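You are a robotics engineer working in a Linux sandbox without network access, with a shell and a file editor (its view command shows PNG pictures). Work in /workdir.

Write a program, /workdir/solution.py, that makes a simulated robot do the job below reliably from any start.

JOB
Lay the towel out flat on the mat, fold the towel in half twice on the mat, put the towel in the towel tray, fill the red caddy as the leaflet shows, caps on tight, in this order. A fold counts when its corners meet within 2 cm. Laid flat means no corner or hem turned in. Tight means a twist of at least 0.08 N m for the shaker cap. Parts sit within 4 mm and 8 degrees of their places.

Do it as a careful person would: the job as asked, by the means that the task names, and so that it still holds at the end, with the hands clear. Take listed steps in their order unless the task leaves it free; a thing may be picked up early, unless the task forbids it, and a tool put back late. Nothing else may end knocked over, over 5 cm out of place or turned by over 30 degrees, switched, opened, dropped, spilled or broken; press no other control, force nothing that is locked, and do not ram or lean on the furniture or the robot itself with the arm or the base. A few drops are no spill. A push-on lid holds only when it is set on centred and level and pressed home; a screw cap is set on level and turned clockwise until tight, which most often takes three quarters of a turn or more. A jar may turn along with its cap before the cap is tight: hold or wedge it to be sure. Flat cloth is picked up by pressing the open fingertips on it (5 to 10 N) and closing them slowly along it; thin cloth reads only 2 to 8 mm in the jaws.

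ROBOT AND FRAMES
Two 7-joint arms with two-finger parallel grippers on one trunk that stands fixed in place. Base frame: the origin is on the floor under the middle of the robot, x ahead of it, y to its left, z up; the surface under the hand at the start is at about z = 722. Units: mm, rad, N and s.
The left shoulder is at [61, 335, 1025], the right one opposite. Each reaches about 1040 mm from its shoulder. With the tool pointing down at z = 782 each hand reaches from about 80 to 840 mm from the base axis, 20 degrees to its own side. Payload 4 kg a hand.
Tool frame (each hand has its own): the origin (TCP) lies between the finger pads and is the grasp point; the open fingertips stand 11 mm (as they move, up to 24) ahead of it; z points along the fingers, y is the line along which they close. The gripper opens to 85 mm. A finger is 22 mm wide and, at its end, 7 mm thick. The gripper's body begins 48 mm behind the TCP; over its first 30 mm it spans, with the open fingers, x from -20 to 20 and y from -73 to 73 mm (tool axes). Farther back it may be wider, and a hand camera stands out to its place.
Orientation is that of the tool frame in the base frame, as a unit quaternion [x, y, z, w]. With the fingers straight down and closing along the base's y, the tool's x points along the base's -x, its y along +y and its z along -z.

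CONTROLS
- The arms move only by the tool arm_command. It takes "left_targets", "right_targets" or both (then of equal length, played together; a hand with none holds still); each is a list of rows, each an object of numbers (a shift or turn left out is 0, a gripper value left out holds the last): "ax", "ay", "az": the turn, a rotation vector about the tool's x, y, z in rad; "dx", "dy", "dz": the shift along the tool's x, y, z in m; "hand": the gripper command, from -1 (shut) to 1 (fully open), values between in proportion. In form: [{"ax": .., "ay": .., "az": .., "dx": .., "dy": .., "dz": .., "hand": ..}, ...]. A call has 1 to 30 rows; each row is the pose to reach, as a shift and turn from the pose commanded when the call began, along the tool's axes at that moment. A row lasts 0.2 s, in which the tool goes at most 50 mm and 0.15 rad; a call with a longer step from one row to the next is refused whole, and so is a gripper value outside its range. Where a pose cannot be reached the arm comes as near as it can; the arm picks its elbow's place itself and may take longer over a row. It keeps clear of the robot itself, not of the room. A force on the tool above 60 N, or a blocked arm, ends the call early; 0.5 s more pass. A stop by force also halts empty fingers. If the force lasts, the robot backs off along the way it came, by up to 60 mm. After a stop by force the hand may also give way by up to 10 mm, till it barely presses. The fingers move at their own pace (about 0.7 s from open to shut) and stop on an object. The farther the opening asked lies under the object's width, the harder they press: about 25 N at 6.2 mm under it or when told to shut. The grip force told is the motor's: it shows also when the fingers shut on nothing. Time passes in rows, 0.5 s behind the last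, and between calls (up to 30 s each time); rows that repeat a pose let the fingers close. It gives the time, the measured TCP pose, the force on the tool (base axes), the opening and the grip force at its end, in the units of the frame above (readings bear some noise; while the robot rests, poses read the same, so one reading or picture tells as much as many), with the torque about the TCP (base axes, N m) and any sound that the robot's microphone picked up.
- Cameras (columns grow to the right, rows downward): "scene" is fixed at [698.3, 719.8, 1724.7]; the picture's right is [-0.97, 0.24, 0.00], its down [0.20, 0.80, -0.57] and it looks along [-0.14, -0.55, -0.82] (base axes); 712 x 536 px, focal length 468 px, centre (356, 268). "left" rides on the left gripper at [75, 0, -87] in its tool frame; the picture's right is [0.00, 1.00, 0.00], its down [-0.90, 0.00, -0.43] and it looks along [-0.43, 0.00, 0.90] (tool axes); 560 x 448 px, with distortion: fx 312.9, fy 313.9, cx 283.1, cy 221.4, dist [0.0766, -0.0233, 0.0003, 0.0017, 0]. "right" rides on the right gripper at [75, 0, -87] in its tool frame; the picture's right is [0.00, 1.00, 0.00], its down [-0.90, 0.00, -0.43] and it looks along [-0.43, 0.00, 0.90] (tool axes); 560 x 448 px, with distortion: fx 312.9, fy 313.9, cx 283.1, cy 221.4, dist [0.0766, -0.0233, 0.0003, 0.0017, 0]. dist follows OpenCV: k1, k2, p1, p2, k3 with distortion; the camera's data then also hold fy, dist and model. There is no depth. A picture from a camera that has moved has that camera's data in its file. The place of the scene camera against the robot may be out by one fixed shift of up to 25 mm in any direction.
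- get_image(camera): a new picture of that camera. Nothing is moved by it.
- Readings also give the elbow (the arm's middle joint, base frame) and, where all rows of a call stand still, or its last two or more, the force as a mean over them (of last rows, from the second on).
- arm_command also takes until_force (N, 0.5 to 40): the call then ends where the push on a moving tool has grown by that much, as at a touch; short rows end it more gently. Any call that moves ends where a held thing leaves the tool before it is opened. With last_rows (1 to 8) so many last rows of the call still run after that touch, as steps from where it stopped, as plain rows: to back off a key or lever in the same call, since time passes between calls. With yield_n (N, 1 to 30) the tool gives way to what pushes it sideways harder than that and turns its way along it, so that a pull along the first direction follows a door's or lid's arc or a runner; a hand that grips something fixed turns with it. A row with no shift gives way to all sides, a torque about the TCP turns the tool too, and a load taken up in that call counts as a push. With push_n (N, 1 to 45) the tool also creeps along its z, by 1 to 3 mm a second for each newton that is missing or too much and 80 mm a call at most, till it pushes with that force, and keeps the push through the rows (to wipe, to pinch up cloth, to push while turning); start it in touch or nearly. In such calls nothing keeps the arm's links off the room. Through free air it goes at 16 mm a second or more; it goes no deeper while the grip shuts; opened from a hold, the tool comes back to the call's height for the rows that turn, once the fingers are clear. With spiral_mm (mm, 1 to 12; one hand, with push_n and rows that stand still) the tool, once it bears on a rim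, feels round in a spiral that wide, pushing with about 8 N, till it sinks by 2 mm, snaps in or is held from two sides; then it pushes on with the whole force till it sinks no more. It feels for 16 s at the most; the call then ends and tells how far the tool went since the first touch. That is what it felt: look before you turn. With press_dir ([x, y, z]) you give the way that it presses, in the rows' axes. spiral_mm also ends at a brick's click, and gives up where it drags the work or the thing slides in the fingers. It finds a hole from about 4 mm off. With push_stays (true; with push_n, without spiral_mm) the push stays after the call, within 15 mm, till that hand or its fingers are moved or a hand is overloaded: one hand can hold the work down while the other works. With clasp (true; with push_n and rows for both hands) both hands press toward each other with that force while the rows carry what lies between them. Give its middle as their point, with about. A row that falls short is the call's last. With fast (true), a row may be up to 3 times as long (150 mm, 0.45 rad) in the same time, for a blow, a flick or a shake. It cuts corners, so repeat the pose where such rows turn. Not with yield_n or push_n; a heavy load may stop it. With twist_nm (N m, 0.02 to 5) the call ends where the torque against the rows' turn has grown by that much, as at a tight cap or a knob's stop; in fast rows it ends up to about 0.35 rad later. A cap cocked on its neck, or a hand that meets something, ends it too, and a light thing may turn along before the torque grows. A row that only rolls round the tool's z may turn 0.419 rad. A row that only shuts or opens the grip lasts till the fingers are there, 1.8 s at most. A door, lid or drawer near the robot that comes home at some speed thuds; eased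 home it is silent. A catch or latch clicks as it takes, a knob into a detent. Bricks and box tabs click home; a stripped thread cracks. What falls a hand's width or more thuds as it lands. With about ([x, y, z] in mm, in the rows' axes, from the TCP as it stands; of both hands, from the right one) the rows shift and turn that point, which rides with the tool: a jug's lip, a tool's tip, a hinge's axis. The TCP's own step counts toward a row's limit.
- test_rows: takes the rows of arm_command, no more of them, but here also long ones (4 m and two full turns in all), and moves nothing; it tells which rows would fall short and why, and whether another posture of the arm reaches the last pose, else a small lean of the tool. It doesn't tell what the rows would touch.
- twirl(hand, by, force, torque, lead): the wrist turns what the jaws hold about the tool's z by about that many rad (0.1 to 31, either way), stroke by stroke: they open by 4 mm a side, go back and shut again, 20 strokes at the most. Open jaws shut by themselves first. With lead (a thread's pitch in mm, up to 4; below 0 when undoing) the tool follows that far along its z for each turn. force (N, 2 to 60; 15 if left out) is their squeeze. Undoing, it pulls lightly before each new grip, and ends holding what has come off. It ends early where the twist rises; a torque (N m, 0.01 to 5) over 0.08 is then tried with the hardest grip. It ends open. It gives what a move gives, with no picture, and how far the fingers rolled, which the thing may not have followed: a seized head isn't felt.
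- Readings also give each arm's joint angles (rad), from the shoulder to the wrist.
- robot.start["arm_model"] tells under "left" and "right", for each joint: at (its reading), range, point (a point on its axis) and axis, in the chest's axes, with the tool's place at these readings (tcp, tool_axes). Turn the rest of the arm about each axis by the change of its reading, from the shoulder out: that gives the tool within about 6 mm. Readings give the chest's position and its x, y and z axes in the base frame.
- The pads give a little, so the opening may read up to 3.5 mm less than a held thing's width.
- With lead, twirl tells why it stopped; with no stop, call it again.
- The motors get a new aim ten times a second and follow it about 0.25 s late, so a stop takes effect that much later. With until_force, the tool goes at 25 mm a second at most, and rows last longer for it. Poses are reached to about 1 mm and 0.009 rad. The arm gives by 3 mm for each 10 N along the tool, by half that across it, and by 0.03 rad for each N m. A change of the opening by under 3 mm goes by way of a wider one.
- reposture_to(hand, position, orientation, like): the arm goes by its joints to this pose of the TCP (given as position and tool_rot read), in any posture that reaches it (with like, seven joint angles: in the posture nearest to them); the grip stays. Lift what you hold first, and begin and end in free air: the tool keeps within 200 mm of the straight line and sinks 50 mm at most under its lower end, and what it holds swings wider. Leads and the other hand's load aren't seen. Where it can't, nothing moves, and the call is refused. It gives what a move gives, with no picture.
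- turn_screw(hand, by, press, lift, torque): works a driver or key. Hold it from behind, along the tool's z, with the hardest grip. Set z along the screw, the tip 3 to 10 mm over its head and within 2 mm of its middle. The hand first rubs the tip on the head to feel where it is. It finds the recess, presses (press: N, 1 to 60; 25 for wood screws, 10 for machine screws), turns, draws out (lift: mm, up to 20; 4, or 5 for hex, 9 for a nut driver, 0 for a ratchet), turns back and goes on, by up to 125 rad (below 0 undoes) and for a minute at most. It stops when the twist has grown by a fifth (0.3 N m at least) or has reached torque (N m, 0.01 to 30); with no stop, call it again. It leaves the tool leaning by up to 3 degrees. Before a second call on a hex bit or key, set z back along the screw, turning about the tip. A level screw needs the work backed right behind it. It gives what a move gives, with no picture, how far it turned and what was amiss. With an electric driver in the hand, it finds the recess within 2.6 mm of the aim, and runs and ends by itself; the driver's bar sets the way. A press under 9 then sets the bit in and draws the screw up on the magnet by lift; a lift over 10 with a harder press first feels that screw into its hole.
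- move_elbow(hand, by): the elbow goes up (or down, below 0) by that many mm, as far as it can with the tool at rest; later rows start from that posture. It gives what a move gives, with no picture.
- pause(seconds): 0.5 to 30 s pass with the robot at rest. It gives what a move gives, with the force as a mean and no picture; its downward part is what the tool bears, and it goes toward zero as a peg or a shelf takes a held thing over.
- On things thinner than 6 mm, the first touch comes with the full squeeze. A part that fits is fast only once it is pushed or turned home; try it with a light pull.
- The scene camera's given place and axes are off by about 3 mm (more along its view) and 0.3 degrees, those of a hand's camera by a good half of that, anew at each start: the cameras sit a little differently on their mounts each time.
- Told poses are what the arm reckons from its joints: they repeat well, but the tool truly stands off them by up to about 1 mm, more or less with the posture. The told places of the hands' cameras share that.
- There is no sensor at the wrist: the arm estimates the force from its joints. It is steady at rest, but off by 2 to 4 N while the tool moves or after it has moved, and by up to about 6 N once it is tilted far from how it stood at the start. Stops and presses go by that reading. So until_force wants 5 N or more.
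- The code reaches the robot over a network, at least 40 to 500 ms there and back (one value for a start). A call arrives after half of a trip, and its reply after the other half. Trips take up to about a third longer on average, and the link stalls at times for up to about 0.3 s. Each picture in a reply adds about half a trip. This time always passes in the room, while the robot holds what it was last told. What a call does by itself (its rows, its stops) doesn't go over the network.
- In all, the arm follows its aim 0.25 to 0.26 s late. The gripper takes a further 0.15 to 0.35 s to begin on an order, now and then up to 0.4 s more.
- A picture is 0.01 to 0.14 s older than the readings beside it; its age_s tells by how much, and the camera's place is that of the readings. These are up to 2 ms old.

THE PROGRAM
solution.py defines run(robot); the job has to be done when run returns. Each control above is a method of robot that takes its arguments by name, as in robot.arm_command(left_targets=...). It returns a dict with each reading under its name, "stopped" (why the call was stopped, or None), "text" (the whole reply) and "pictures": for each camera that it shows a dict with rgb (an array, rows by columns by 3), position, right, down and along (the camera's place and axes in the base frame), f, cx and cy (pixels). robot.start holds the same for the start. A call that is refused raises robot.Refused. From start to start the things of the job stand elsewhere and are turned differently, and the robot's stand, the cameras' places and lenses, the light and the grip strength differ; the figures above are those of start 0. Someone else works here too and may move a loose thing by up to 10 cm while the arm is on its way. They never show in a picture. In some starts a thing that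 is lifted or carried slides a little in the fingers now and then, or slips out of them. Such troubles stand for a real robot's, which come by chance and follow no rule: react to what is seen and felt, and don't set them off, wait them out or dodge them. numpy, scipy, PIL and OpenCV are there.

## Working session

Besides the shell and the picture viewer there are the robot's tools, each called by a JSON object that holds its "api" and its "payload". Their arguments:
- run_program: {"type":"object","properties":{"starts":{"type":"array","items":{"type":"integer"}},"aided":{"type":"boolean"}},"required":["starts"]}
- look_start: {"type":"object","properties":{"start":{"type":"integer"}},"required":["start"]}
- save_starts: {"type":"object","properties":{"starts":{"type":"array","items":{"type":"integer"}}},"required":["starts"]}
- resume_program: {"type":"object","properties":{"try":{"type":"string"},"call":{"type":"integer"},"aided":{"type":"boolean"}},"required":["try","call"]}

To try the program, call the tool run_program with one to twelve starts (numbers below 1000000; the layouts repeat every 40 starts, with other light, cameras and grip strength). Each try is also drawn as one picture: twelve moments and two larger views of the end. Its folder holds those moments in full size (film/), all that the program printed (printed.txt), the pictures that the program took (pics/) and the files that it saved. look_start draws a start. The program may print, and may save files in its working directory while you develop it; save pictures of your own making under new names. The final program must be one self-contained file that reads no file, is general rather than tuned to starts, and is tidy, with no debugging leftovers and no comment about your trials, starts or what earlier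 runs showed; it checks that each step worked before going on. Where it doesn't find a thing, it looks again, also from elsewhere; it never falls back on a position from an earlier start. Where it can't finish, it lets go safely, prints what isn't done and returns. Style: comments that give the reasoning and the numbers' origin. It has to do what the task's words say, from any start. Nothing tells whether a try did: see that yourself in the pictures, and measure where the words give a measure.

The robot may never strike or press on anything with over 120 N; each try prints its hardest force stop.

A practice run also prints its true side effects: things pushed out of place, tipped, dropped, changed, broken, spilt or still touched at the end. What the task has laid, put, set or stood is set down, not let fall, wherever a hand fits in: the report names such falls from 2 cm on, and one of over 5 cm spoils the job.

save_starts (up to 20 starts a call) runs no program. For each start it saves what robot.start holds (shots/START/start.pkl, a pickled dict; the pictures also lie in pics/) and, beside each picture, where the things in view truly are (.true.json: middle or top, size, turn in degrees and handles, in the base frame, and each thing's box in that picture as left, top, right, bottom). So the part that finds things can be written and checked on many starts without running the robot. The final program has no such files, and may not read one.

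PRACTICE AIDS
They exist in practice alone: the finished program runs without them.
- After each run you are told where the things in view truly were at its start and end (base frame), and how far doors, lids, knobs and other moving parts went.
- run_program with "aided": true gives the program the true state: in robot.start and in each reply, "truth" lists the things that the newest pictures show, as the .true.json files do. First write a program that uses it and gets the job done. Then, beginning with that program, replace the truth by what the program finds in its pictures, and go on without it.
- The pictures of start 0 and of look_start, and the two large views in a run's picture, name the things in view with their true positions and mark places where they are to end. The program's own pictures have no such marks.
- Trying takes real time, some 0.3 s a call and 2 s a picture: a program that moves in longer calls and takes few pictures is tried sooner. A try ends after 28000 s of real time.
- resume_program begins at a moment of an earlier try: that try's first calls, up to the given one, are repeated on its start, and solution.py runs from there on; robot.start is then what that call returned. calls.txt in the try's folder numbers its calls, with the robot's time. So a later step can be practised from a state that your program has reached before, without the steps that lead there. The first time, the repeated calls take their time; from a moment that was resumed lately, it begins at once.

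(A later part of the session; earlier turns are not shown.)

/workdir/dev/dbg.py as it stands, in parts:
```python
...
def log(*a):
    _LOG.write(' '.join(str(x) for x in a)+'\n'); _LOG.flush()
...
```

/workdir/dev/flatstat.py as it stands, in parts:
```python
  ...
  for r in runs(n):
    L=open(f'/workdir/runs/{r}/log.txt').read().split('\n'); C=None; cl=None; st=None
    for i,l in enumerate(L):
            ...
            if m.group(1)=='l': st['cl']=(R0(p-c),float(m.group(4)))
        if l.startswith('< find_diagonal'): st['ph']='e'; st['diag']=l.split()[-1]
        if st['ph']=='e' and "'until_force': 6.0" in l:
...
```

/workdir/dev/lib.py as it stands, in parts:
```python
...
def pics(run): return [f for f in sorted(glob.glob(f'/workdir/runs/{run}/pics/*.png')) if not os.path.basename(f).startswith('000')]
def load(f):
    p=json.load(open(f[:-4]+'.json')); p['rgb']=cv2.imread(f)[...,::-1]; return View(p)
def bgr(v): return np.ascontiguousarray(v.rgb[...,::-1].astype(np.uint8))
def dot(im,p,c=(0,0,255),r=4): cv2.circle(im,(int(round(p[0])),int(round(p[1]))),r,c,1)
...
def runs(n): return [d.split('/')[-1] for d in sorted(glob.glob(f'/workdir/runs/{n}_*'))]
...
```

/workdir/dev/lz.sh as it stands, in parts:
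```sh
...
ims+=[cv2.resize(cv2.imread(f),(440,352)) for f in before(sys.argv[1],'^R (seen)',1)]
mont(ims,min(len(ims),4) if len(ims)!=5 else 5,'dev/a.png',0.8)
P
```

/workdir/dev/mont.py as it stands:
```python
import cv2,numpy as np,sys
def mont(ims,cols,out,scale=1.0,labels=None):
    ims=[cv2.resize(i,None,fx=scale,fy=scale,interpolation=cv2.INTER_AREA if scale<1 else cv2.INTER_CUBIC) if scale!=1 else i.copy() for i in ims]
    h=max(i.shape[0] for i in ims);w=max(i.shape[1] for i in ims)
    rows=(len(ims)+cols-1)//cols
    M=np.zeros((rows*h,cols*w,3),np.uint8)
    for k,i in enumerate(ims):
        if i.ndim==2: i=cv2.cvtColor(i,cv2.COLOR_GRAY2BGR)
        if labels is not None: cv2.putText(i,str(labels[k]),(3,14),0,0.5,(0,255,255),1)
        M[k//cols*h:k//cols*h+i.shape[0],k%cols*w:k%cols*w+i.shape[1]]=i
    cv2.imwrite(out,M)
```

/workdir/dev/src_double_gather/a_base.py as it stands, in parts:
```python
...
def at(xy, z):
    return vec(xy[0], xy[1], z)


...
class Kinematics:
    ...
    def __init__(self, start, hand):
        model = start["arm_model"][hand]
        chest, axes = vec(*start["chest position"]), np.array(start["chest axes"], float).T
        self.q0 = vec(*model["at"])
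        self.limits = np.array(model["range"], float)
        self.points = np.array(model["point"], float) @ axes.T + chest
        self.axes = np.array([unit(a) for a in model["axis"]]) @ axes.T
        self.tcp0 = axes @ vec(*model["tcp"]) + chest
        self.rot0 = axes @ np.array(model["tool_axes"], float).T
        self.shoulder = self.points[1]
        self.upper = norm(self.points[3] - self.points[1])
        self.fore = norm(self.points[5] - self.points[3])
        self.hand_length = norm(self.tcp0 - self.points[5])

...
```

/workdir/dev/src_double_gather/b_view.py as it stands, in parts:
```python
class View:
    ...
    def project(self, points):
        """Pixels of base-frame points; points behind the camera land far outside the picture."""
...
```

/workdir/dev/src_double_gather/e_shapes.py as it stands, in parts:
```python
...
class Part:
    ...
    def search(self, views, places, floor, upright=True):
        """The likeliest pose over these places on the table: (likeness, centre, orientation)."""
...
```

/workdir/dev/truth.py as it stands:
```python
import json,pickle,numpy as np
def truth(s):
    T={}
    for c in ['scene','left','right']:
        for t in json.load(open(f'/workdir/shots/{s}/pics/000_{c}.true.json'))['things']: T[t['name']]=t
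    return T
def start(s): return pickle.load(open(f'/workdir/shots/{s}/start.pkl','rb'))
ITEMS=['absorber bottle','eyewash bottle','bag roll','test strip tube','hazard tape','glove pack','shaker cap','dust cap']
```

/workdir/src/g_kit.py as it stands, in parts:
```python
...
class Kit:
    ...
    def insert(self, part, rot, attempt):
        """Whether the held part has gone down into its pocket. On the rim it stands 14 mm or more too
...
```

```bash
cd /workdir && for s in 14 15 24 0; do echo == $s; awk '/^R FLAT/{p=1} p{print} /^R (m|!)/{if(p&&c++>=0){p=0}}' runs/121_start$s/log.txt | cut -c1-210 | head -42; done | grep -v '^[<>]' | head -90; cat dev/lib.py
```

```text
== 14
R FLAT @618
  [279|622] n24 l [539,130,803]>[538,131,803] w50.4 F[0,0,0] r [541,-133,803]>[540,-132,803] w50.0 F[1,0,-1]  
  [281|625] n10 l [539,130,758]>[539,131,758] w50.4 F[0,-1,1] r [541,-133,758]>[541,-134,758] w50.0 F[2,-1,-1] {'until_force': 14.0} 
  [282|626] n3 l [539,130,748]>[538,129,748] w50.4 F[0,0,2] r [541,-133,748]>[541,-133,748] w50.0 F[3,0,0]  
  [291|649] n10 l [539,130,748]>[540,129,748] w2.4 F[-1,-1,7] r [541,-133,748]>[540,-132,748] w2.8 F[1,-1,7] {'push_n': 7.0} 
  [293|655] n8 l [540,129,956]>[539,129,952] w2.4 F[1,-1,0] r [541,-132,956]>[540,-132,951] w2.8 F[3,1,-3]  
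  [296|661] n8 l [345,138,943]>[345,139,942] w2.4 F[1,0,0] r [345,-123,943]>[344,-124,943] w2.8 F[3,-1,-2]  
  [299|669] n13 l [565,138,760]>[566,138,760] w2.4 F[-1,0,1] r [565,-123,760]>[566,-123,760] w2.8 F[2,-2,0]  
  [301|675] n5 l [595,138,750]>[594,139,750] w2.4 F[0,-1,2] r [595,-123,750]>[595,-123,750] w2.8 F[1,-1,0]  
  [302|679] n5 l [616,139,755]>[616,139,755] w44.4 F[-1,-1,1] r [617,-123,755]>[617,-123,755] w43.6 F[1,-1,-3]  
  [303|681] n2 l [616,139,845]>[616,139,846] w44.4 F[0,-1,-1] r [617,-123,845]>[617,-123,845] w43.6 F[0,-1,-2]  
  [309|684] n24 l [519,67,1005]>[520,67,1005] w85.2 F[1,1,1] r [430,-368,1080]>[430,-367,1080] w85.2 F[2,0,-1]  
  pic 41 left T [[413,143,725],[437,-149,723],[405,-129,723],[422,165,723]] 0.52 739.0
  [310|686] n2 l [509,76,1075]>[510,76,1075] w85.2 F[0,-1,1] r [430,-368,1080]>[430,-368,1080] w85.2 F[2,-1,-2]  
  pic 42 left T [[413,143,725],[437,-149,723],[405,-129,723],[422,165,723]] 0.52 739.0
  [311|687] n2 l [510,68,1145]>[510,69,1145] w85.2 F[0,-1,-1] r [430,-368,1080]>[430,-368,1080] w85.2 F[2,-2,-2]  
  pic 43 left T [[413,143,725],[437,-149,723],[405,-129,723],[422,165,723]] 0.52 739.0
R m14 pairs [9, 22] [-32, 20]
R FLAT @1768
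  [813|1772] n24 l [527,124,803]>[526,124,802] w50.4 F[0,0,1] r [545,-138,803]>[545,-137,803] w50.4 F[2,-2,-2]  
  [818|1775] n10 l [527,124,758]>[527,124,758] w50.4 F[0,0,1] r [545,-138,758]>[545,-138,758] w50.4 F[2,-1,-2] {'until_force': 14.0} 
  [820|1776] n3 l [527,124,748]>[527,124,748] w50.4 F[0,-1,0] r [545,-138,748]>[545,-138,748] w50.4 F[0,-1,-1]  
  [828|1795] n10 l [527,124,748]>[529,123,748] w2.8 F[1,-2,7] r [545,-138,748]>[546,-135,751] w2.8 F[0,1,7] {'push_n': 7.0} 
  [830|1802] n8 l [529,123,956]>[527,124,952] w2.8 F[1,-1,0] r [546,-135,956]>[546,-136,951] w2.4 F[2,1,-3]  
  [833|1807] n8 l [345,137,943]>[345,137,942] w2.8 F[0,-2,0] r [345,-122,943]>[344,-122,941] w2.4 F[4,-1,-1]  
  [836|1816] n13 l [565,137,760]>[565,136,760] w2.8 F[1,-1,0] r [565,-122,760]>[566,-122,760] w2.4 F[2,0,-3]  
  [838|1820] n5 l [595,137,750]>[595,137,750] w2.8 F[0,-1,2] r [595,-122,750]>[595,-121,753] w2.4 F[0,0,3]  
  [840|1825] n5 l [617,137,755]>[616,137,755] w44.4 F[0,0,0] r [617,-121,758]>[616,-122,755] w44.4 F[1,0,-2]  
  [842|1826] n2 l [616,137,845]>[617,137,845] w44.4 F[1,0,0] r [616,-122,845]>[616,-122,844] w44.4 F[4,0,-1]  
  [848|1829] n24 l [519,67,1005]>[519,67,1005] w85.2 F[0,-2,0] r [430,-368,1080]>[431,-367,1082] w85.2 F[2,-1,-2]  
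  pic 90 left T [[415,138,723],[443,-156,723],[483,-171,721],[425,116,723]] 0.52 750.0
  [849|1831] n2 l [524,71,1075]>[524,71,1075] w85.2 F[1,-1,1] r [430,-368,1080]>[430,-367,1080] w85.2 F[2,0,-3]  
  pic 91 left T [[415,138,723],[443,-156,723],[483,-171,721],[425,116,723]] 0.52 750.0
  [851|1832] n2 l [524,59,1145]>[524,59,1145] w85.2 F[1,-1,0] r [430,-368,1080]>[430,-368,1079] w85.2 F[2,0,-3]  
  pic 92 left T [[415,138,723],[443,-156,723],[483,-171,721],[425,116,723]] 0.52 750.0
R m25 pairs [10, -22] [40, -15]
== 15
R FLAT @433
  [227|438] n23 l [511,46,803]>[510,47,803] w50.0 F[0,1,2] r [506,-215,803]>[506,-217,804] w50.4 F[0,0,0]  
  [229|440] n10 l [511,46,758]>[511,46,758] w50.0 F[0,2,1] r [506,-215,758]>[506,-214,757] w50.4 F[0,0,1] {'until_force': 14.0} 
  [230|441] n2 l [511,46,748]>[511,46,748] w50.0 F[-1,2,1] r [506,-215,748]>[507,-216,749] w50.4 F[0,-1,1]  
  [239|465] n10 l [511,46,748]>[513,46,748] w2.8 F[0,1,7] r [506,-215,749]>[507,-214,748] w2.4 F[-1,0,7] {'push_n': 7.0} 
  [241|472] n8 l [513,46,956]>[511,45,952] w2.4 F[0,1,0] r [507,-214,956]>[507,-214,953] w2.0 F[-1,-1,0]  
  [244|478] n6 l [345,42,943]>[344,43,942] w2.4 F[0,2,1] r [345,-219,943]>[345,-219,942] w2.0 F[1,-1,2]  
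  [247|489] n13 l [565,42,760]>[566,42,760] w2.4 F[0,3,2] r [565,-219,760]>[566,-219,760] w2.0 F[-1,0,1]  
  [248|494] n5 l [595,42,750]>[595,41,750] w2.4 F[-1,0,1] r [595,-219,750]>[595,-218,752] w2.0 F[-2,0,4]  
  [250|499] n5 l [617,41,755]>[617,42,754] w44.0 F[0,1,-1] r [617,-218,756]>[617,-218,755] w44.0 F[-2,0,1]  
  [252|502] n2 l [617,42,844]>[617,41,844] w44.0 F[-1,0,0] r [617,-218,845]>[617,-218,844] w44.0 F[-1,0,1]  
  [257|506] n24 l [521,-30,1005]>[522,-29,1006] w85.2 F[0,1,1] r [430,-464,1080]>[429,-462,1080] w85.2 F[0,-1,-1]  
  pic 33 left T [[417,46,726],[441,-249,724],[428,-247,723],[418,49,723]] 0.5 750.0
  [258|508] n2 l [521,-23,1075]>[520,-23,1075] w85.2 F[-1,3,0] r [430,-464,1080]>[430,-464,1080] w85.2 F[-1,0,0]  
  pic 34 left T [[417,46,726],[441,-249,724],[428,-247,723],[418,49,723]] 0.5 750.0
  [260|510] n2 l [521,-31,1145]>[522,-32,1145] w85.2 F[0,0,-1] r [430,-464,1080]>[431,-464,1080] w85.2 F[0,-1,0]  
  pic 35 left T [[417,46,726],[441,-249,724],[428,-247,723],[418,49,723]] 0.5 750.0
R m22 pairs [1, 3] [-13, 2]
R FLAT @1178
  [500|1183] n24 l [507,51,803]>[507,51,804] w50.0 F[-2,1,1] r [521,-210,803]>[520,-210,802] w50.4 F[0,0,1]  
  [503|1185] n10 l [507,51,758]>[506,51,758] w50.0 F[0,1,2] r [521,-210,758]>[520,-210,758] w50.4 F[0,-1,2] {'until_force': 14.0} 
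  [504|1187] n3 l [507,51,748]>[508,51,748] w50.0 F[-1,1,2] r [521,-210,748]>[521,-210,748] w50.4 F[0,0,2]  
  [513|1212] n10 l [507,51,748]>[509,50,748] w2.8 F[1,1,7] r [521,-210,748]>[522,-209,748] w2.4 F[0,0,7] {'push_n': 7.0} 
  [516|1219] n8 l [509,50,956]>[509,51,952] w2.8 F[-1,2,-1] r [522,-209,956]>[521,-210,953] w2.4 F[0,1,1]  
  [518|1224] n7 l [345,41,943]>[344,41,944] w2.8 F[0,1,-1] r [345,-218,943]>[345,-219,944] w2.4 F[0,1,0]  
  [521|1234] n13 l [565,41,760]>[564,40,759] w2.8 F[-2,2,1] r [565,-218,760]>[565,-220,759] w2.4 F[-1,0,3]  
  [523|1240] n5 l [595,41,750]>[595,42,750] w2.8 F[0,1,1] r [595,-218,750]>[594,-218,752] w2.4 F[-2,-1,4]  
  [525|1244] n5 l [617,42,755]>[617,41,754] w44.0 F[-2,2,-1] r [616,-218,756]>[617,-219,755] w44.4 F[-2,0,1]  
  [526|1245] n2 l [617,41,844]>[617,41,845] w44.0 F[-1,1,0] r [617,-219,845]>[617,-218,845] w44.4 F[-1,0,0]  
  [532|1248] n24 l [521,-30,1005]>[522,-30,1005] w84.8 F[0,2,-1] r [430,-464,1080]>[429,-462,1079] w85.2 F[0,0,1]  
  pic 73 left T [[419,60,725],[420,-235,731],[426,-240,723],[425,55,723]] 0.51 737.0
  [533|1250] n2 l [521,-21,1075]>[520,-21,1075] w84.8 F[-2,0,1] r [430,-464,1080]>[431,-464,1080] w85.2 F[0,0,1]  
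  pic 74 left T [[419,60,725],[420,-235,731],[426,-240,723],[425,55,723]] 0.51 737.0
  [534|1252] n2 l [520,-29,1145]>[520,-28,1145] w84.8 F[-1,2,0] r [430,-464,1080]>[430,-463,1080] w85.2 F[0,0,1]  
  pic 75 left T [[419,60,725],[420,-235,731],[426,-240,723],[425,55,723]] 0.51 737.0
R m3 pairs [6, -5] [6, -5]
R FLAT @1793
  [781|1797] n24 l [504,47,803]>[504,48,803] w50.4 F[-2,1,0] r [501,-216,803]>[500,-216,802] w50.4 F[-1,-1,2]  
== 24
R FLAT @434
  [218|438] n23 l [543,48,803]>[541,47,803] w49.9 F[-1,1,1] r [525,-217,803]>[528,-216,803] w49.9 F[0,1,1]  
  [220|440] n10 l [543,48,758]>[542,48,758] w49.9 F[-1,0,0] r [525,-217,758]>[525,-217,758] w49.9 F[1,0,1] {'until_force': 14.0} 
  [221|441] n3 l [543,48,748]>[542,49,747] w49.9 F[-1,-1,0] r [525,-217,748]>[525,-216,748] w49.9 F[1,1,2]  
  [230|461] n10 l [543,48,747]>[544,47,747] w2.9 F[-1,-2,7] r [525,-217,748]>[527,-216,748] w2.9 F[0,2,7] {'push_n': 7.0} 
  [232|468] n8 l [544,47,956]>[543,48,950] w2.9 F[-1,-1,-1] r [527,-216,956]>[526,-216,952] w2.9 F[0,0,1]  
  [234|474] n8 l [345,42,943]>[345,42,944] w2.9 F[-1,0,0] r [345,-222,943]>[345,-221,943] w2.9 F[0,1,-1]  
  [238|482] n13 l [565,42,760]>[564,43,758] w2.9 F[-1,-1,0] r [565,-222,760]>[564,-222,758] w2.9 F[0,1,1]  
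  [239|488] n5 l [595,42,750]>[595,42,750] w2.9 F[-1,0,0] r [595,-222,750]>[595,-222,750] w2.9 F[0,1,2]  
  [241|493] n5 l [617,42,755]>[617,42,755] w43.7 F[-2,-1,0] r [617,-222,755]>[618,-222,755] w44.4 F[1,1,0]  
  [242|494] n2 l [617,42,845]>[617,42,846] w43.7 F[-1,0,-1] r [618,-222,845]>[617,-222,845] w44.4 F[0,0,0]  
  [248|498] n24 l [522,-31,1005]>[522,-30,1005] w84.7 F[-1,0,-1] r [430,-465,1080]>[429,-464,1081] w85.2 F[-1,1,0]  
  pic 29 left T [[413,55,725],[420,-240,725],[421,-240,723],[418,52,723]] 0.52 734.0
import sys,glob,json,os,re;sys.path.insert(0,'/workdir/dev')
exec(''.join(open(f).read() for f in sorted(glob.glob('/workdir/src/[a-y]_*.py'))))
from truth import truth,start,ITEMS
from mont import mont
def pics(run): return [f for f in sorted(glob.glob(f'/workdir/runs/{run}/pics/*.png')) if not os.path.basename(f).startswith('000')]
def load(f):
    p=json.load(open(f[:-4]+'.json')); p['rgb']=cv2.imread(f)[...,::-1]; return View(p)
def bgr(v): return np.ascontiguousarray(v.rgb[...,::-1].astype(np.uint8))
def dot(im,p,c=(0,0,255),r=4): cv2.circle(im,(int(round(p[0])),int(round(p[1]))),r,c,1)
def R0(v): return np.round(np.asarray(v,float)).astype(int).tolist()
def R1(v): return np.round(np.asarray(v,float),1).tolist()
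def logpics(run):
    """[(file, truth corners or None, previous log line)]"""
    L=open(f'/workdir/runs/{run}/log.txt').read().split('\n'); fs=pics(run); out=[]
    for i,l in enumerate(L):
        if l.startswith('  pic'):
            m=re.search(r'T (\[\[.*\]\])',l); out.append([None,np.array(eval(m.group(1)),float) if m else None,L[i-1]])
    for o,f in zip(out,fs[-len(out):]): o[0]=f
    return out
def dataset(n='019'):
    out={}
    for d in sorted(glob.glob(f'/workdir/runs/{n}_*')):
        run=d.split('/')[-1]; M=json.load(open(d+'/meta.json')); fs=pics(run)[-len(M['meta']):]
        out[int(run.split('start')[1])]=([dict(m,file=f) for m,f in zip(M['meta'],fs)],M['truth'])
    return out
def before(run,key,n=1):
    """files of the n pictures taken last before each log line matching key"""
    L=open(f'/workdir/runs/{run}/log.txt').read().split('\n'); fs=pics(run); tot=sum(l.startswith('  pic') for l in L); fs=fs[-tot:]; k=-1; out=[]
    for l in L:
        if l.startswith('  pic'): k+=1
        if re.search(key,l): out+=fs[max(k-n+1,0):k+1]
    return out
def runs(n): return [d.split('/')[-1] for d in sorted(glob.glob(f'/workdir/runs/{n}_*'))]
PAL=np.array([(0,0,0),(255,255,255),(0,0,255),(0,128,255),(0,255,255),(0,200,0),(180,180,0),(255,60,0),(200,0,150)],np.uint8)
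```

```bash
cd /workdir && python3 - <<'E'
import sys;sys.path.insert(0,'dev')
from lib import *
ims=[]
for r in runs(121):
    L=open(f'runs/{r}/log.txt').read().split('\n'); fs=pics(r); tot=sum(l.startswith('  pic') for l in L); fs=fs[-tot:]; k=-1
    for l in L:
        if l.startswith('  pic'): k+=1
        if re.search(r'^R m\d+ pairs',l):
            j=k
            while json.load(open(fs[j][:-4]+'.json'))['position'][2]>1130 and j>k-2: j-=1
            im=cv2.imread(fs[k])[20:290,150:410].copy(); im=cv2.resize(im,None,fx=1.3,fy=1.3); cv2.putText(im,r[9:]+l[1:].replace('pairs','').replace(', ',','),(2,14),0,0.5,(0,0,255),1); ims.append(im)
mont(ims,5,'dev/a.png',1.0)
E
grep -B6 -A3 'stopped short' runs/121_start0/log.txt | cut -c1-330
```

```text
  [620|1274] n24 l [577,50,803]>[576,51,804] w50.4 F[0,0,-2] r [583,-212,803]>[583,-214,801] w50.4 F[-2,1,2]  
  [622|1275] n10 l [577,50,758]>[577,51,757] w50.4 F[1,1,0] r [583,-212,758]>[584,-212,758] w50.4 F[-2,-2,3] {'until_force': 14.0} 
  [624|1277] n3 l [577,50,748]>[577,50,748] w50.4 F[0,1,0] r [583,-212,748]>[583,-212,748] w50.4 F[-1,0,3]  
  [633|1298] n10 l [577,50,748]>[578,49,748] w7.6 F[1,0,6] r [583,-212,748]>[585,-212,747] w2.9 F[-2,0,7] {'push_n': 7.0} 
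> lay_down [632.0, -87.0] [1.0, 0.0] 175.0 4.0
  [635|1303] n8 l [578,49,956]>[578,48,809] w0.0 F[1,0,3] r [585,-212,956]>[586,-211,811] w2.9 F[0,1,3]  ['stopped in row 4 (left hand): the held thing left the tool; the commanded pose is now the measured one']
R ! the arms stopped short with the towel
> put_down
  [636|1307] n1 r [586,-211,811]>[584,-212,806] w50.4 F[-1,0,2]  
  [638|1309] n3 l [577,50,934]>[577,50,935] w0.0 F[1,0,-2]  
```

View /workdir/dev/a.png

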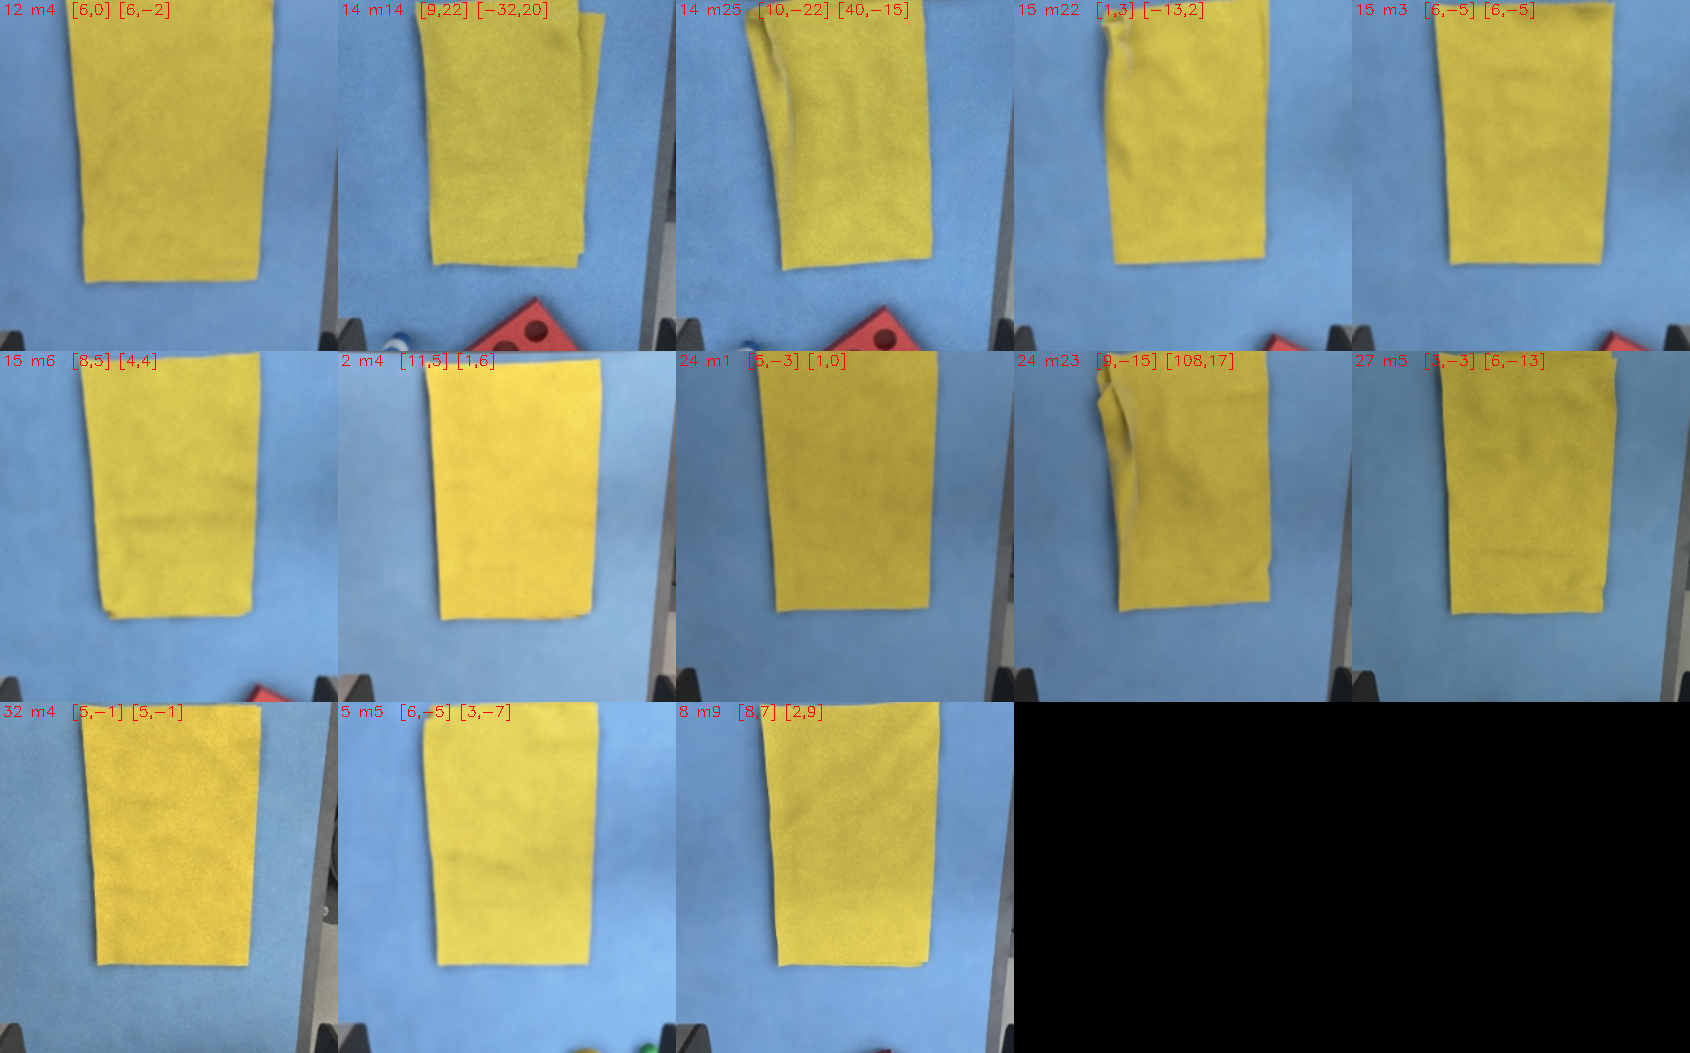

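```bash
cd /workdir && grep -A22 'FLAT @1188' runs/121_start24/log.txt | cut -c1-200; grep -B3 'FLAT @1188' runs/121_start24/log.txt | cut -c1-200;  python3 - <<'E'
import sys;sys.path.insert(0,'dev')
from lib import *
ims=[]
for r in runs(121):
    L=open(f'runs/{r}/log.txt').read().split('\n'); fs=pics(r); tot=sum(l.startswith('  pic') for l in L); fs=fs[-tot:]; k=-1; first=False; rnd=0; width=''
    for l in L:
        if l.startswith('  pic'): k+=1
        if l.startswith('> lift_heap'): rnd+=1
        if l.startswith('< find_diagonal'): first=True; width=l.split()[-1][:3]
        if l.startswith('F flat') and first:
            first=False
            im=cv2.imread(fs[k])[0:290,110:450].copy(); im=cv2.resize(im,None,fx=0.72,fy=0.72); cv2.putText(im,'%s r%d w%s'%(r[9:],rnd,width),(2,14),0,0.5,(0,0,255),1); ims.append(im)
mont(ims,8,'dev/a.png',1.0)
E
```

```text
R FLAT @1188
  [552|1192] n23 l [518,47,803]>[517,47,802] w49.9 F[0,0,1] r [510,-216,803]>[510,-216,802] w49.9 F[0,-1,0]  
  [555|1194] n9 l [518,47,758]>[517,46,758] w49.9 F[0,-1,1] r [510,-216,758]>[510,-216,758] w49.9 F[0,1,0] {'until_force': 14.0} 
  [556|1195] n3 l [518,47,748]>[518,47,748] w49.9 F[0,0,1] r [510,-216,748]>[510,-217,748] w49.9 F[1,1,1]  
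  [565|1214] n10 l [518,47,748]>[520,46,747] w2.9 F[0,-2,6] r [510,-216,748]>[512,-216,750] w2.9 F[-1,1,7] {'push_n': 7.0} 
> lay_down [595.0, -90.0] [1.0, 0.0] 175.0 4.0
  [567|1219] n8 l [520,46,956]>[518,46,951] w2.9 F[1,-1,0] r [512,-216,956]>[511,-215,953] w2.9 F[0,1,1]  
  [570|1225] n6 l [345,41,943]>[345,41,943] w2.9 F[0,-2,0] r [345,-221,943]>[346,-222,943] w2.9 F[0,2,0]  
  [573|1233] n13 l [565,41,760]>[567,42,760] w2.9 F[0,0,1] r [565,-221,760]>[565,-220,760] w2.9 F[0,2,1]  
  [575|1238] n5 l [595,41,750]>[595,41,750] w2.9 F[-1,-1,0] r [595,-221,750]>[594,-221,750] w2.9 F[1,2,2]  
< lay_down function
  [577|1242] n5 l [617,41,755]>[617,41,754] w43.7 F[-1,-1,0] r [616,-221,755]>[616,-221,754] w43.9 F[0,2,2]  
  [578|1243] n2 l [617,41,844]>[617,41,845] w43.7 F[0,0,-1] r [616,-221,844]>[617,-221,844] w43.9 F[0,1,0]  
  [583|1246] n24 l [522,-31,1005]>[522,-31,1005] w85.2 F[-1,0,1] r [430,-465,1080]>[431,-466,1081] w85.2 F[0,2,1]  
  pic 54 left T [[425,25,723],[544,-234,723],[436,-251,723],[416,40,725]] 0.48 754.0
  [584|1248] n2 l [524,-24,1075]>[523,-23,1075] w85.2 F[0,0,0] r [430,-465,1080]>[430,-465,1079] w85.2 F[2,0,1]  
  pic 55 left T [[425,25,723],[544,-234,723],[436,-251,723],[416,40,725]] 0.48 754.0
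  [586|1249] n2 l [523,-32,1145]>[522,-32,1146] w85.2 F[0,-1,0] r [430,-465,1080]>[430,-465,1080] w85.2 F[0,0,0]  
  pic 56 left T [[425,25,723],[544,-234,723],[436,-251,723],[416,40,725]] 0.48 754.0
R m23 pairs [9, -15] [108, 17]
R ! the corners of the first fold don't meet
> put_down
  [589|1251] n12 l [430,295,1080]>[430,295,1080] w85.2 F[-1,-2,0]  
  [547|1188] n12 l [549,-26,1105]>[550,-27,1106] w85.2 F[0,0,0] r [430,-465,1080]>[430,-465,1080] w85.2 F[0,1,1]  
  pic 53 left T [[722,56,723],[711,-233,728],[320,-225,723],[326,66,724]] 0.99 731.0
F flat [398, 394, 291, 293] [4, 3] 0.96 0.99 9 err [3, 3, 5, 4]
R FLAT @1188
```

View /workdir/dev/a.png

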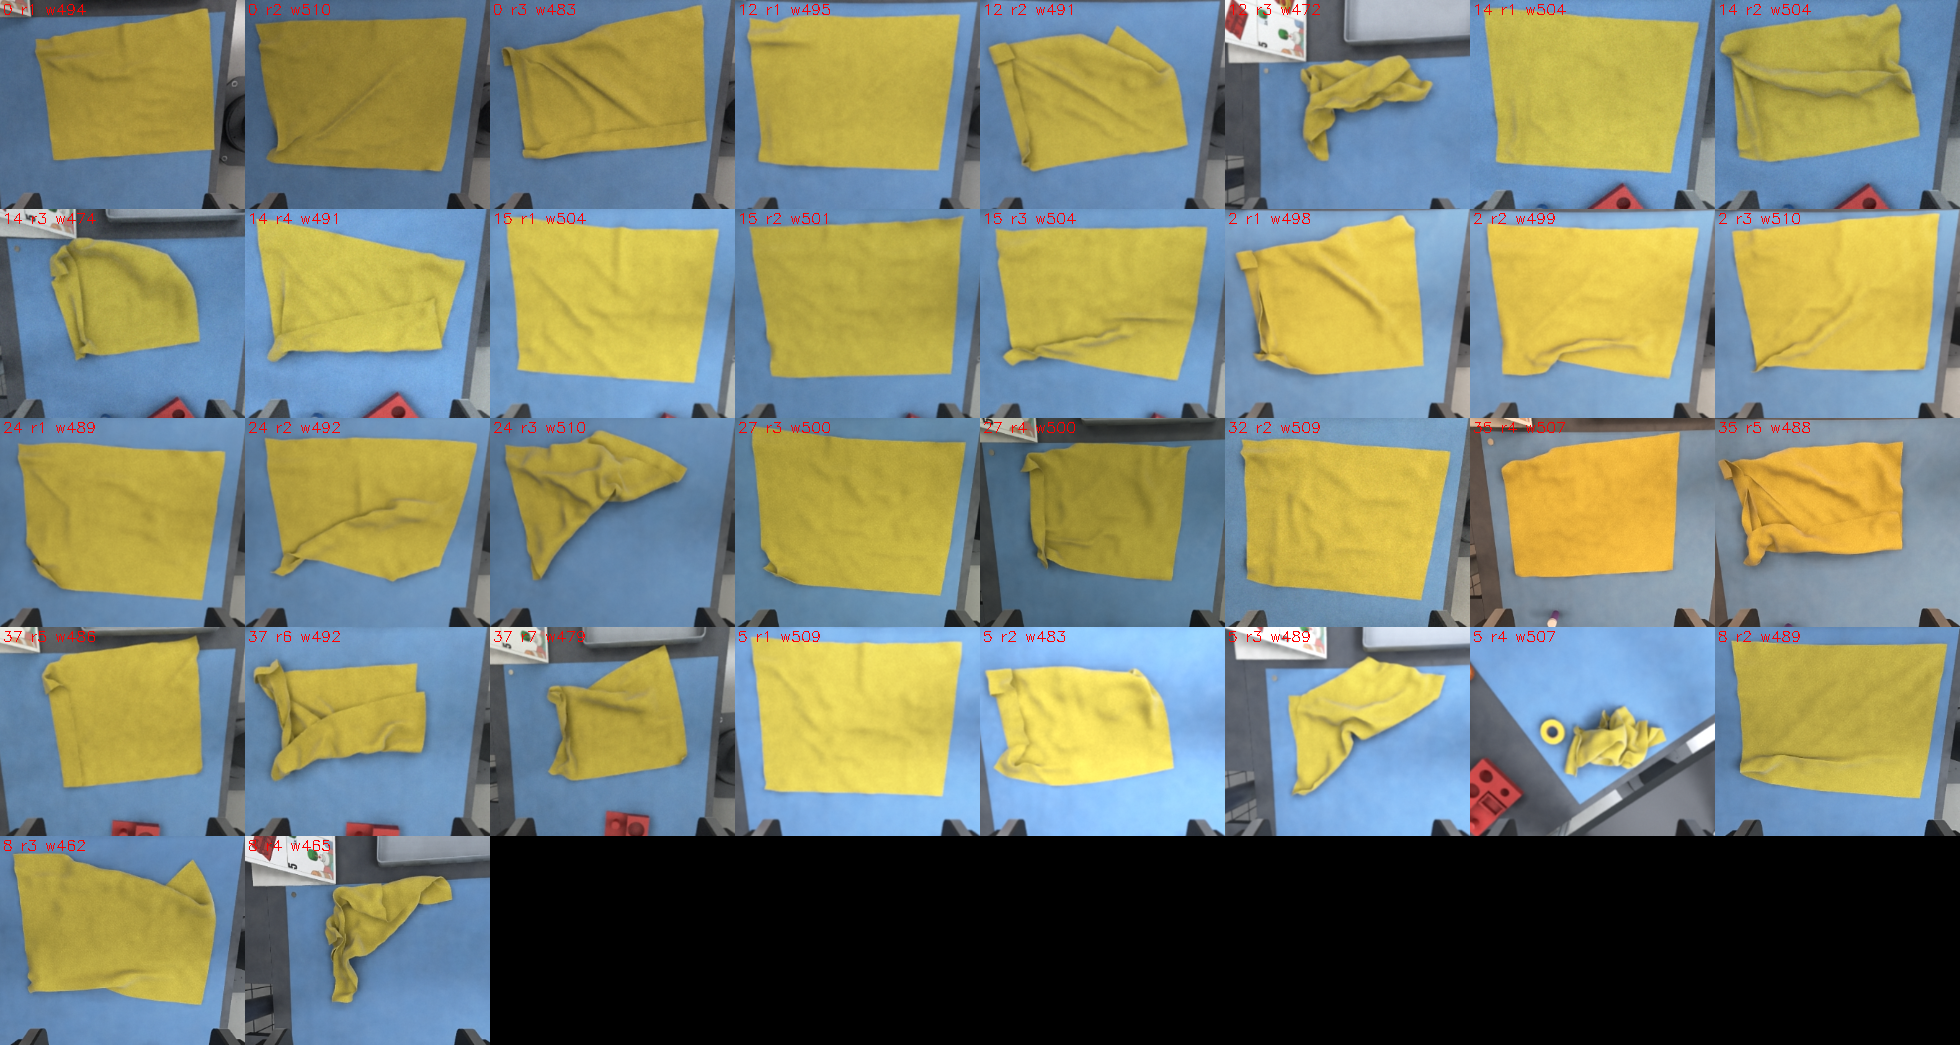

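```bash
cd /workdir && cat > dev/cte.py <<'E'
import sys;sys.path.insert(0,'dev')
from lib import *
ims=[]
for r in runs(sys.argv[1]):
    L=open(f'runs/{r}/log.txt').read().split('\n'); fs=pics(r); tot=sum(l.startswith('  pic') for l in L); fs=fs[-tot:]; k=-1; rnd=0; on=False
    for i,l in enumerate(L):
        if l.startswith('> lift_heap'): rnd+=1
        if l.startswith('> change_to_edge'): on=True
        if l.startswith('  pic'):
            k+=1
            if on:
                on=False; v=load(fs[k]); im=bgr(v); m=re.search(r'T (\[\[.*\]\])',l)
                if m:
                    for p in v.project(np.array(eval(m.group(1)),float)): dot(im,p,(0,0,255),7)
                nxt=[x for x in L[i:i+60] if x.startswith('F flat') or x.startswith('R !')][:1]
                pin=[x for x in L[i:i+6] if 'push_n' in x]
                if pin:
                    g=re.search(r'r (\[.*?\])>(\[.*?\]) w([\d.]+)',pin[0]); dot(im,v.project(at(eval(g.group(2)),723)[None])[0],(255,0,0),5); w=g.group(3)
                else: w=''
                im=cv2.resize(im[:330,60:500],None,fx=0.62,fy=0.62); cv2.putText(im,'%s r%d w%s %s'%(r[9:],rnd,w,nxt[0].split(']')[2].split()[0] if nxt and 'flat [' in nxt[0] else 'X'),(2,14),0,0.5,(0,0,255),2); ims.append(im)
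mont(ims,7,'dev/a.png',1.0)
E
python3 dev/cte.py 121
```

```text
(no output)
```

View /workdir/dev/a.png

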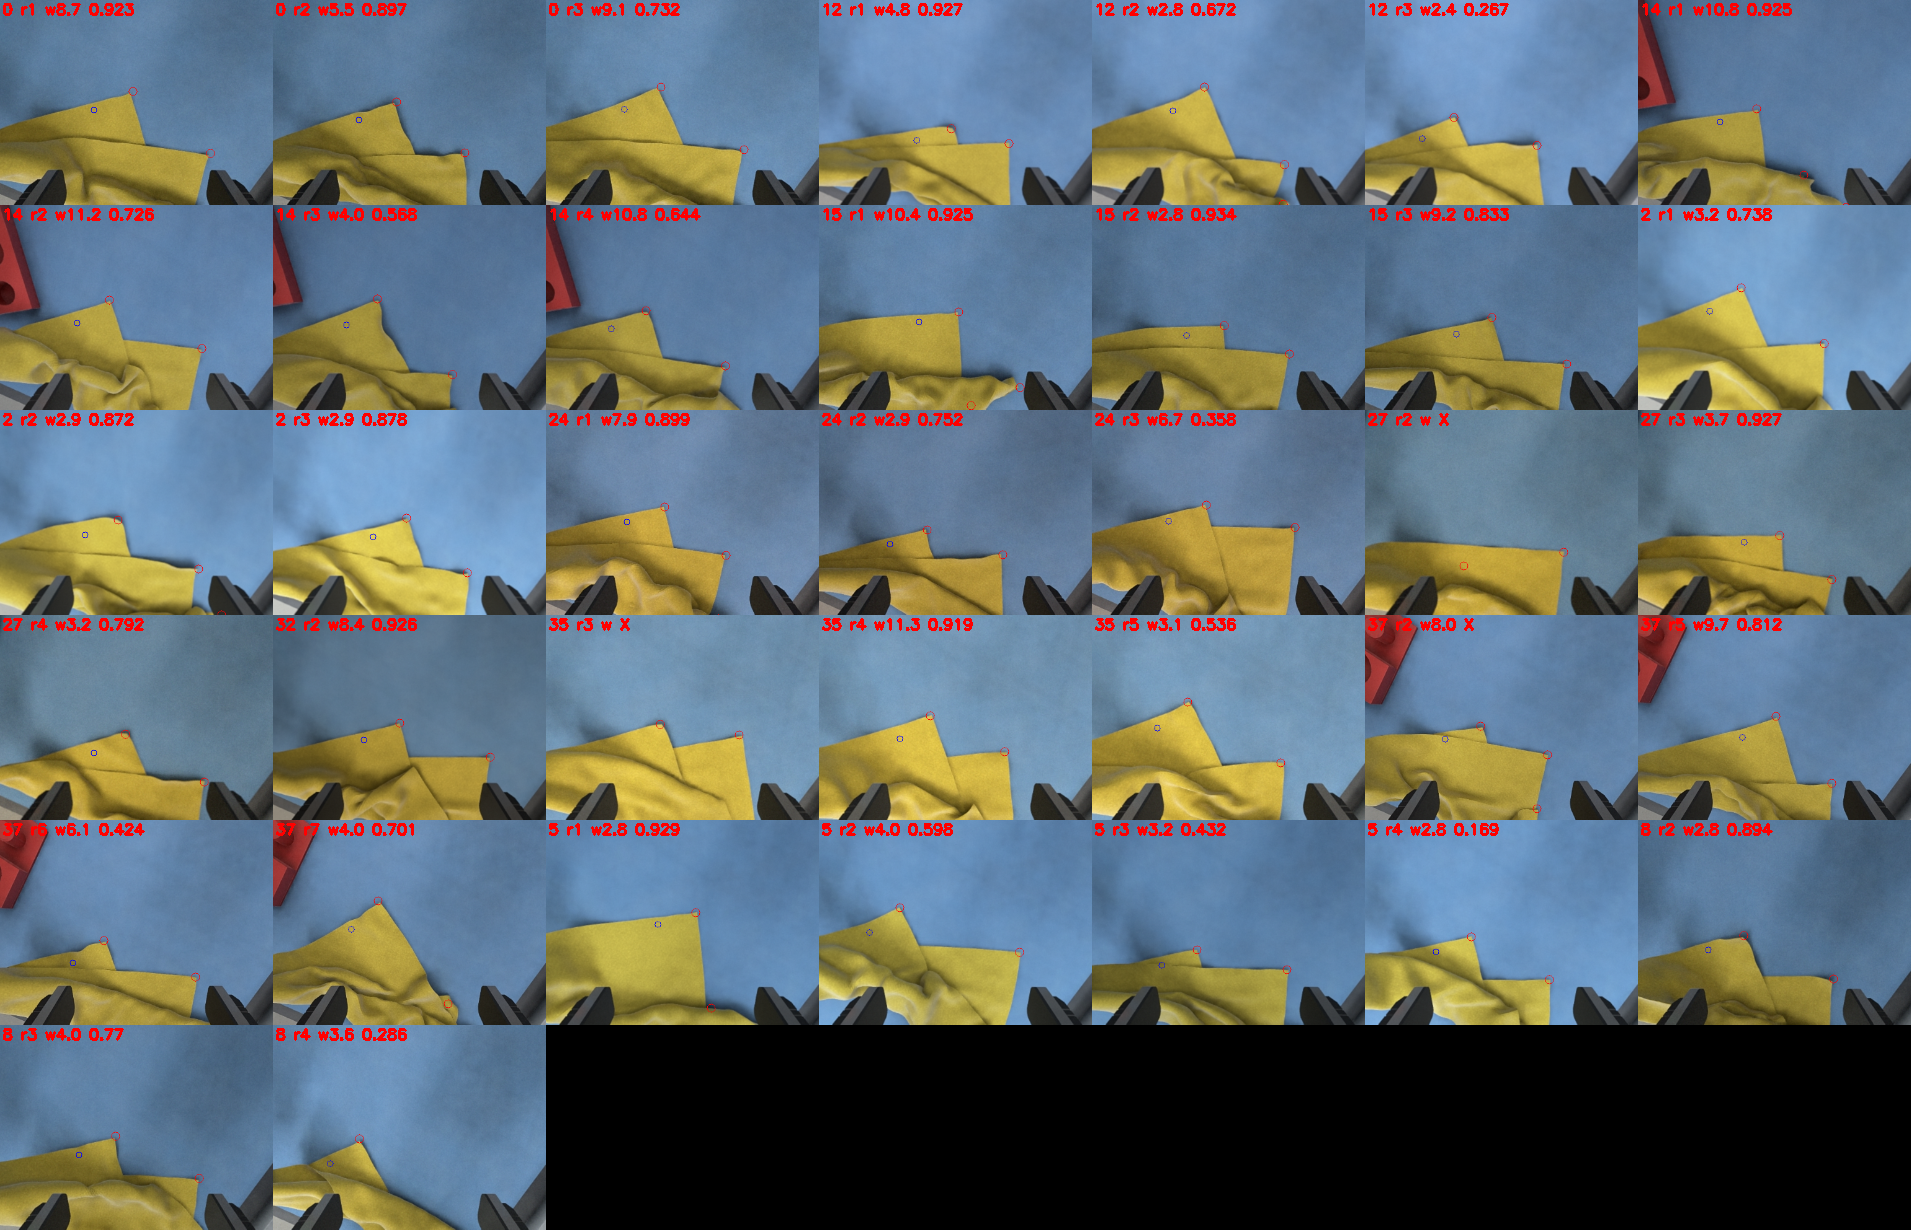

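```bash
cd /workdir && python3 - <<'E'
import sys;sys.path.insert(0,'dev')
from lib import *
ims=[]
for r in runs(121):
    L=open(f'runs/{r}/log.txt').read().split('\n'); fs=pics(r); tot=sum(l.startswith('  pic') for l in L); fs=fs[-tot:]; k=-1
    for l in L:
        if l.startswith('  pic'): k+=1
        if l.startswith('R shut'): sh=cv2.resize(cv2.imread(fs[k])[190:320,233:333],None,fx=2,fy=2,interpolation=cv2.INTER_CUBIC)
        if l.startswith('R down'):
            im=cv2.resize(cv2.imread(fs[k])[90:290,240:520],None,fx=1.3,fy=1.3,interpolation=cv2.INTER_CUBIC); im=np.hstack([sh,im]); cv2.putText(im,r[9:]+l[6:50],(2,14),0,0.5,(0,0,255),1); ims.append(im)
mont(ims,3,'dev/a.png',1.0)
E
```

```text
(no output)
```

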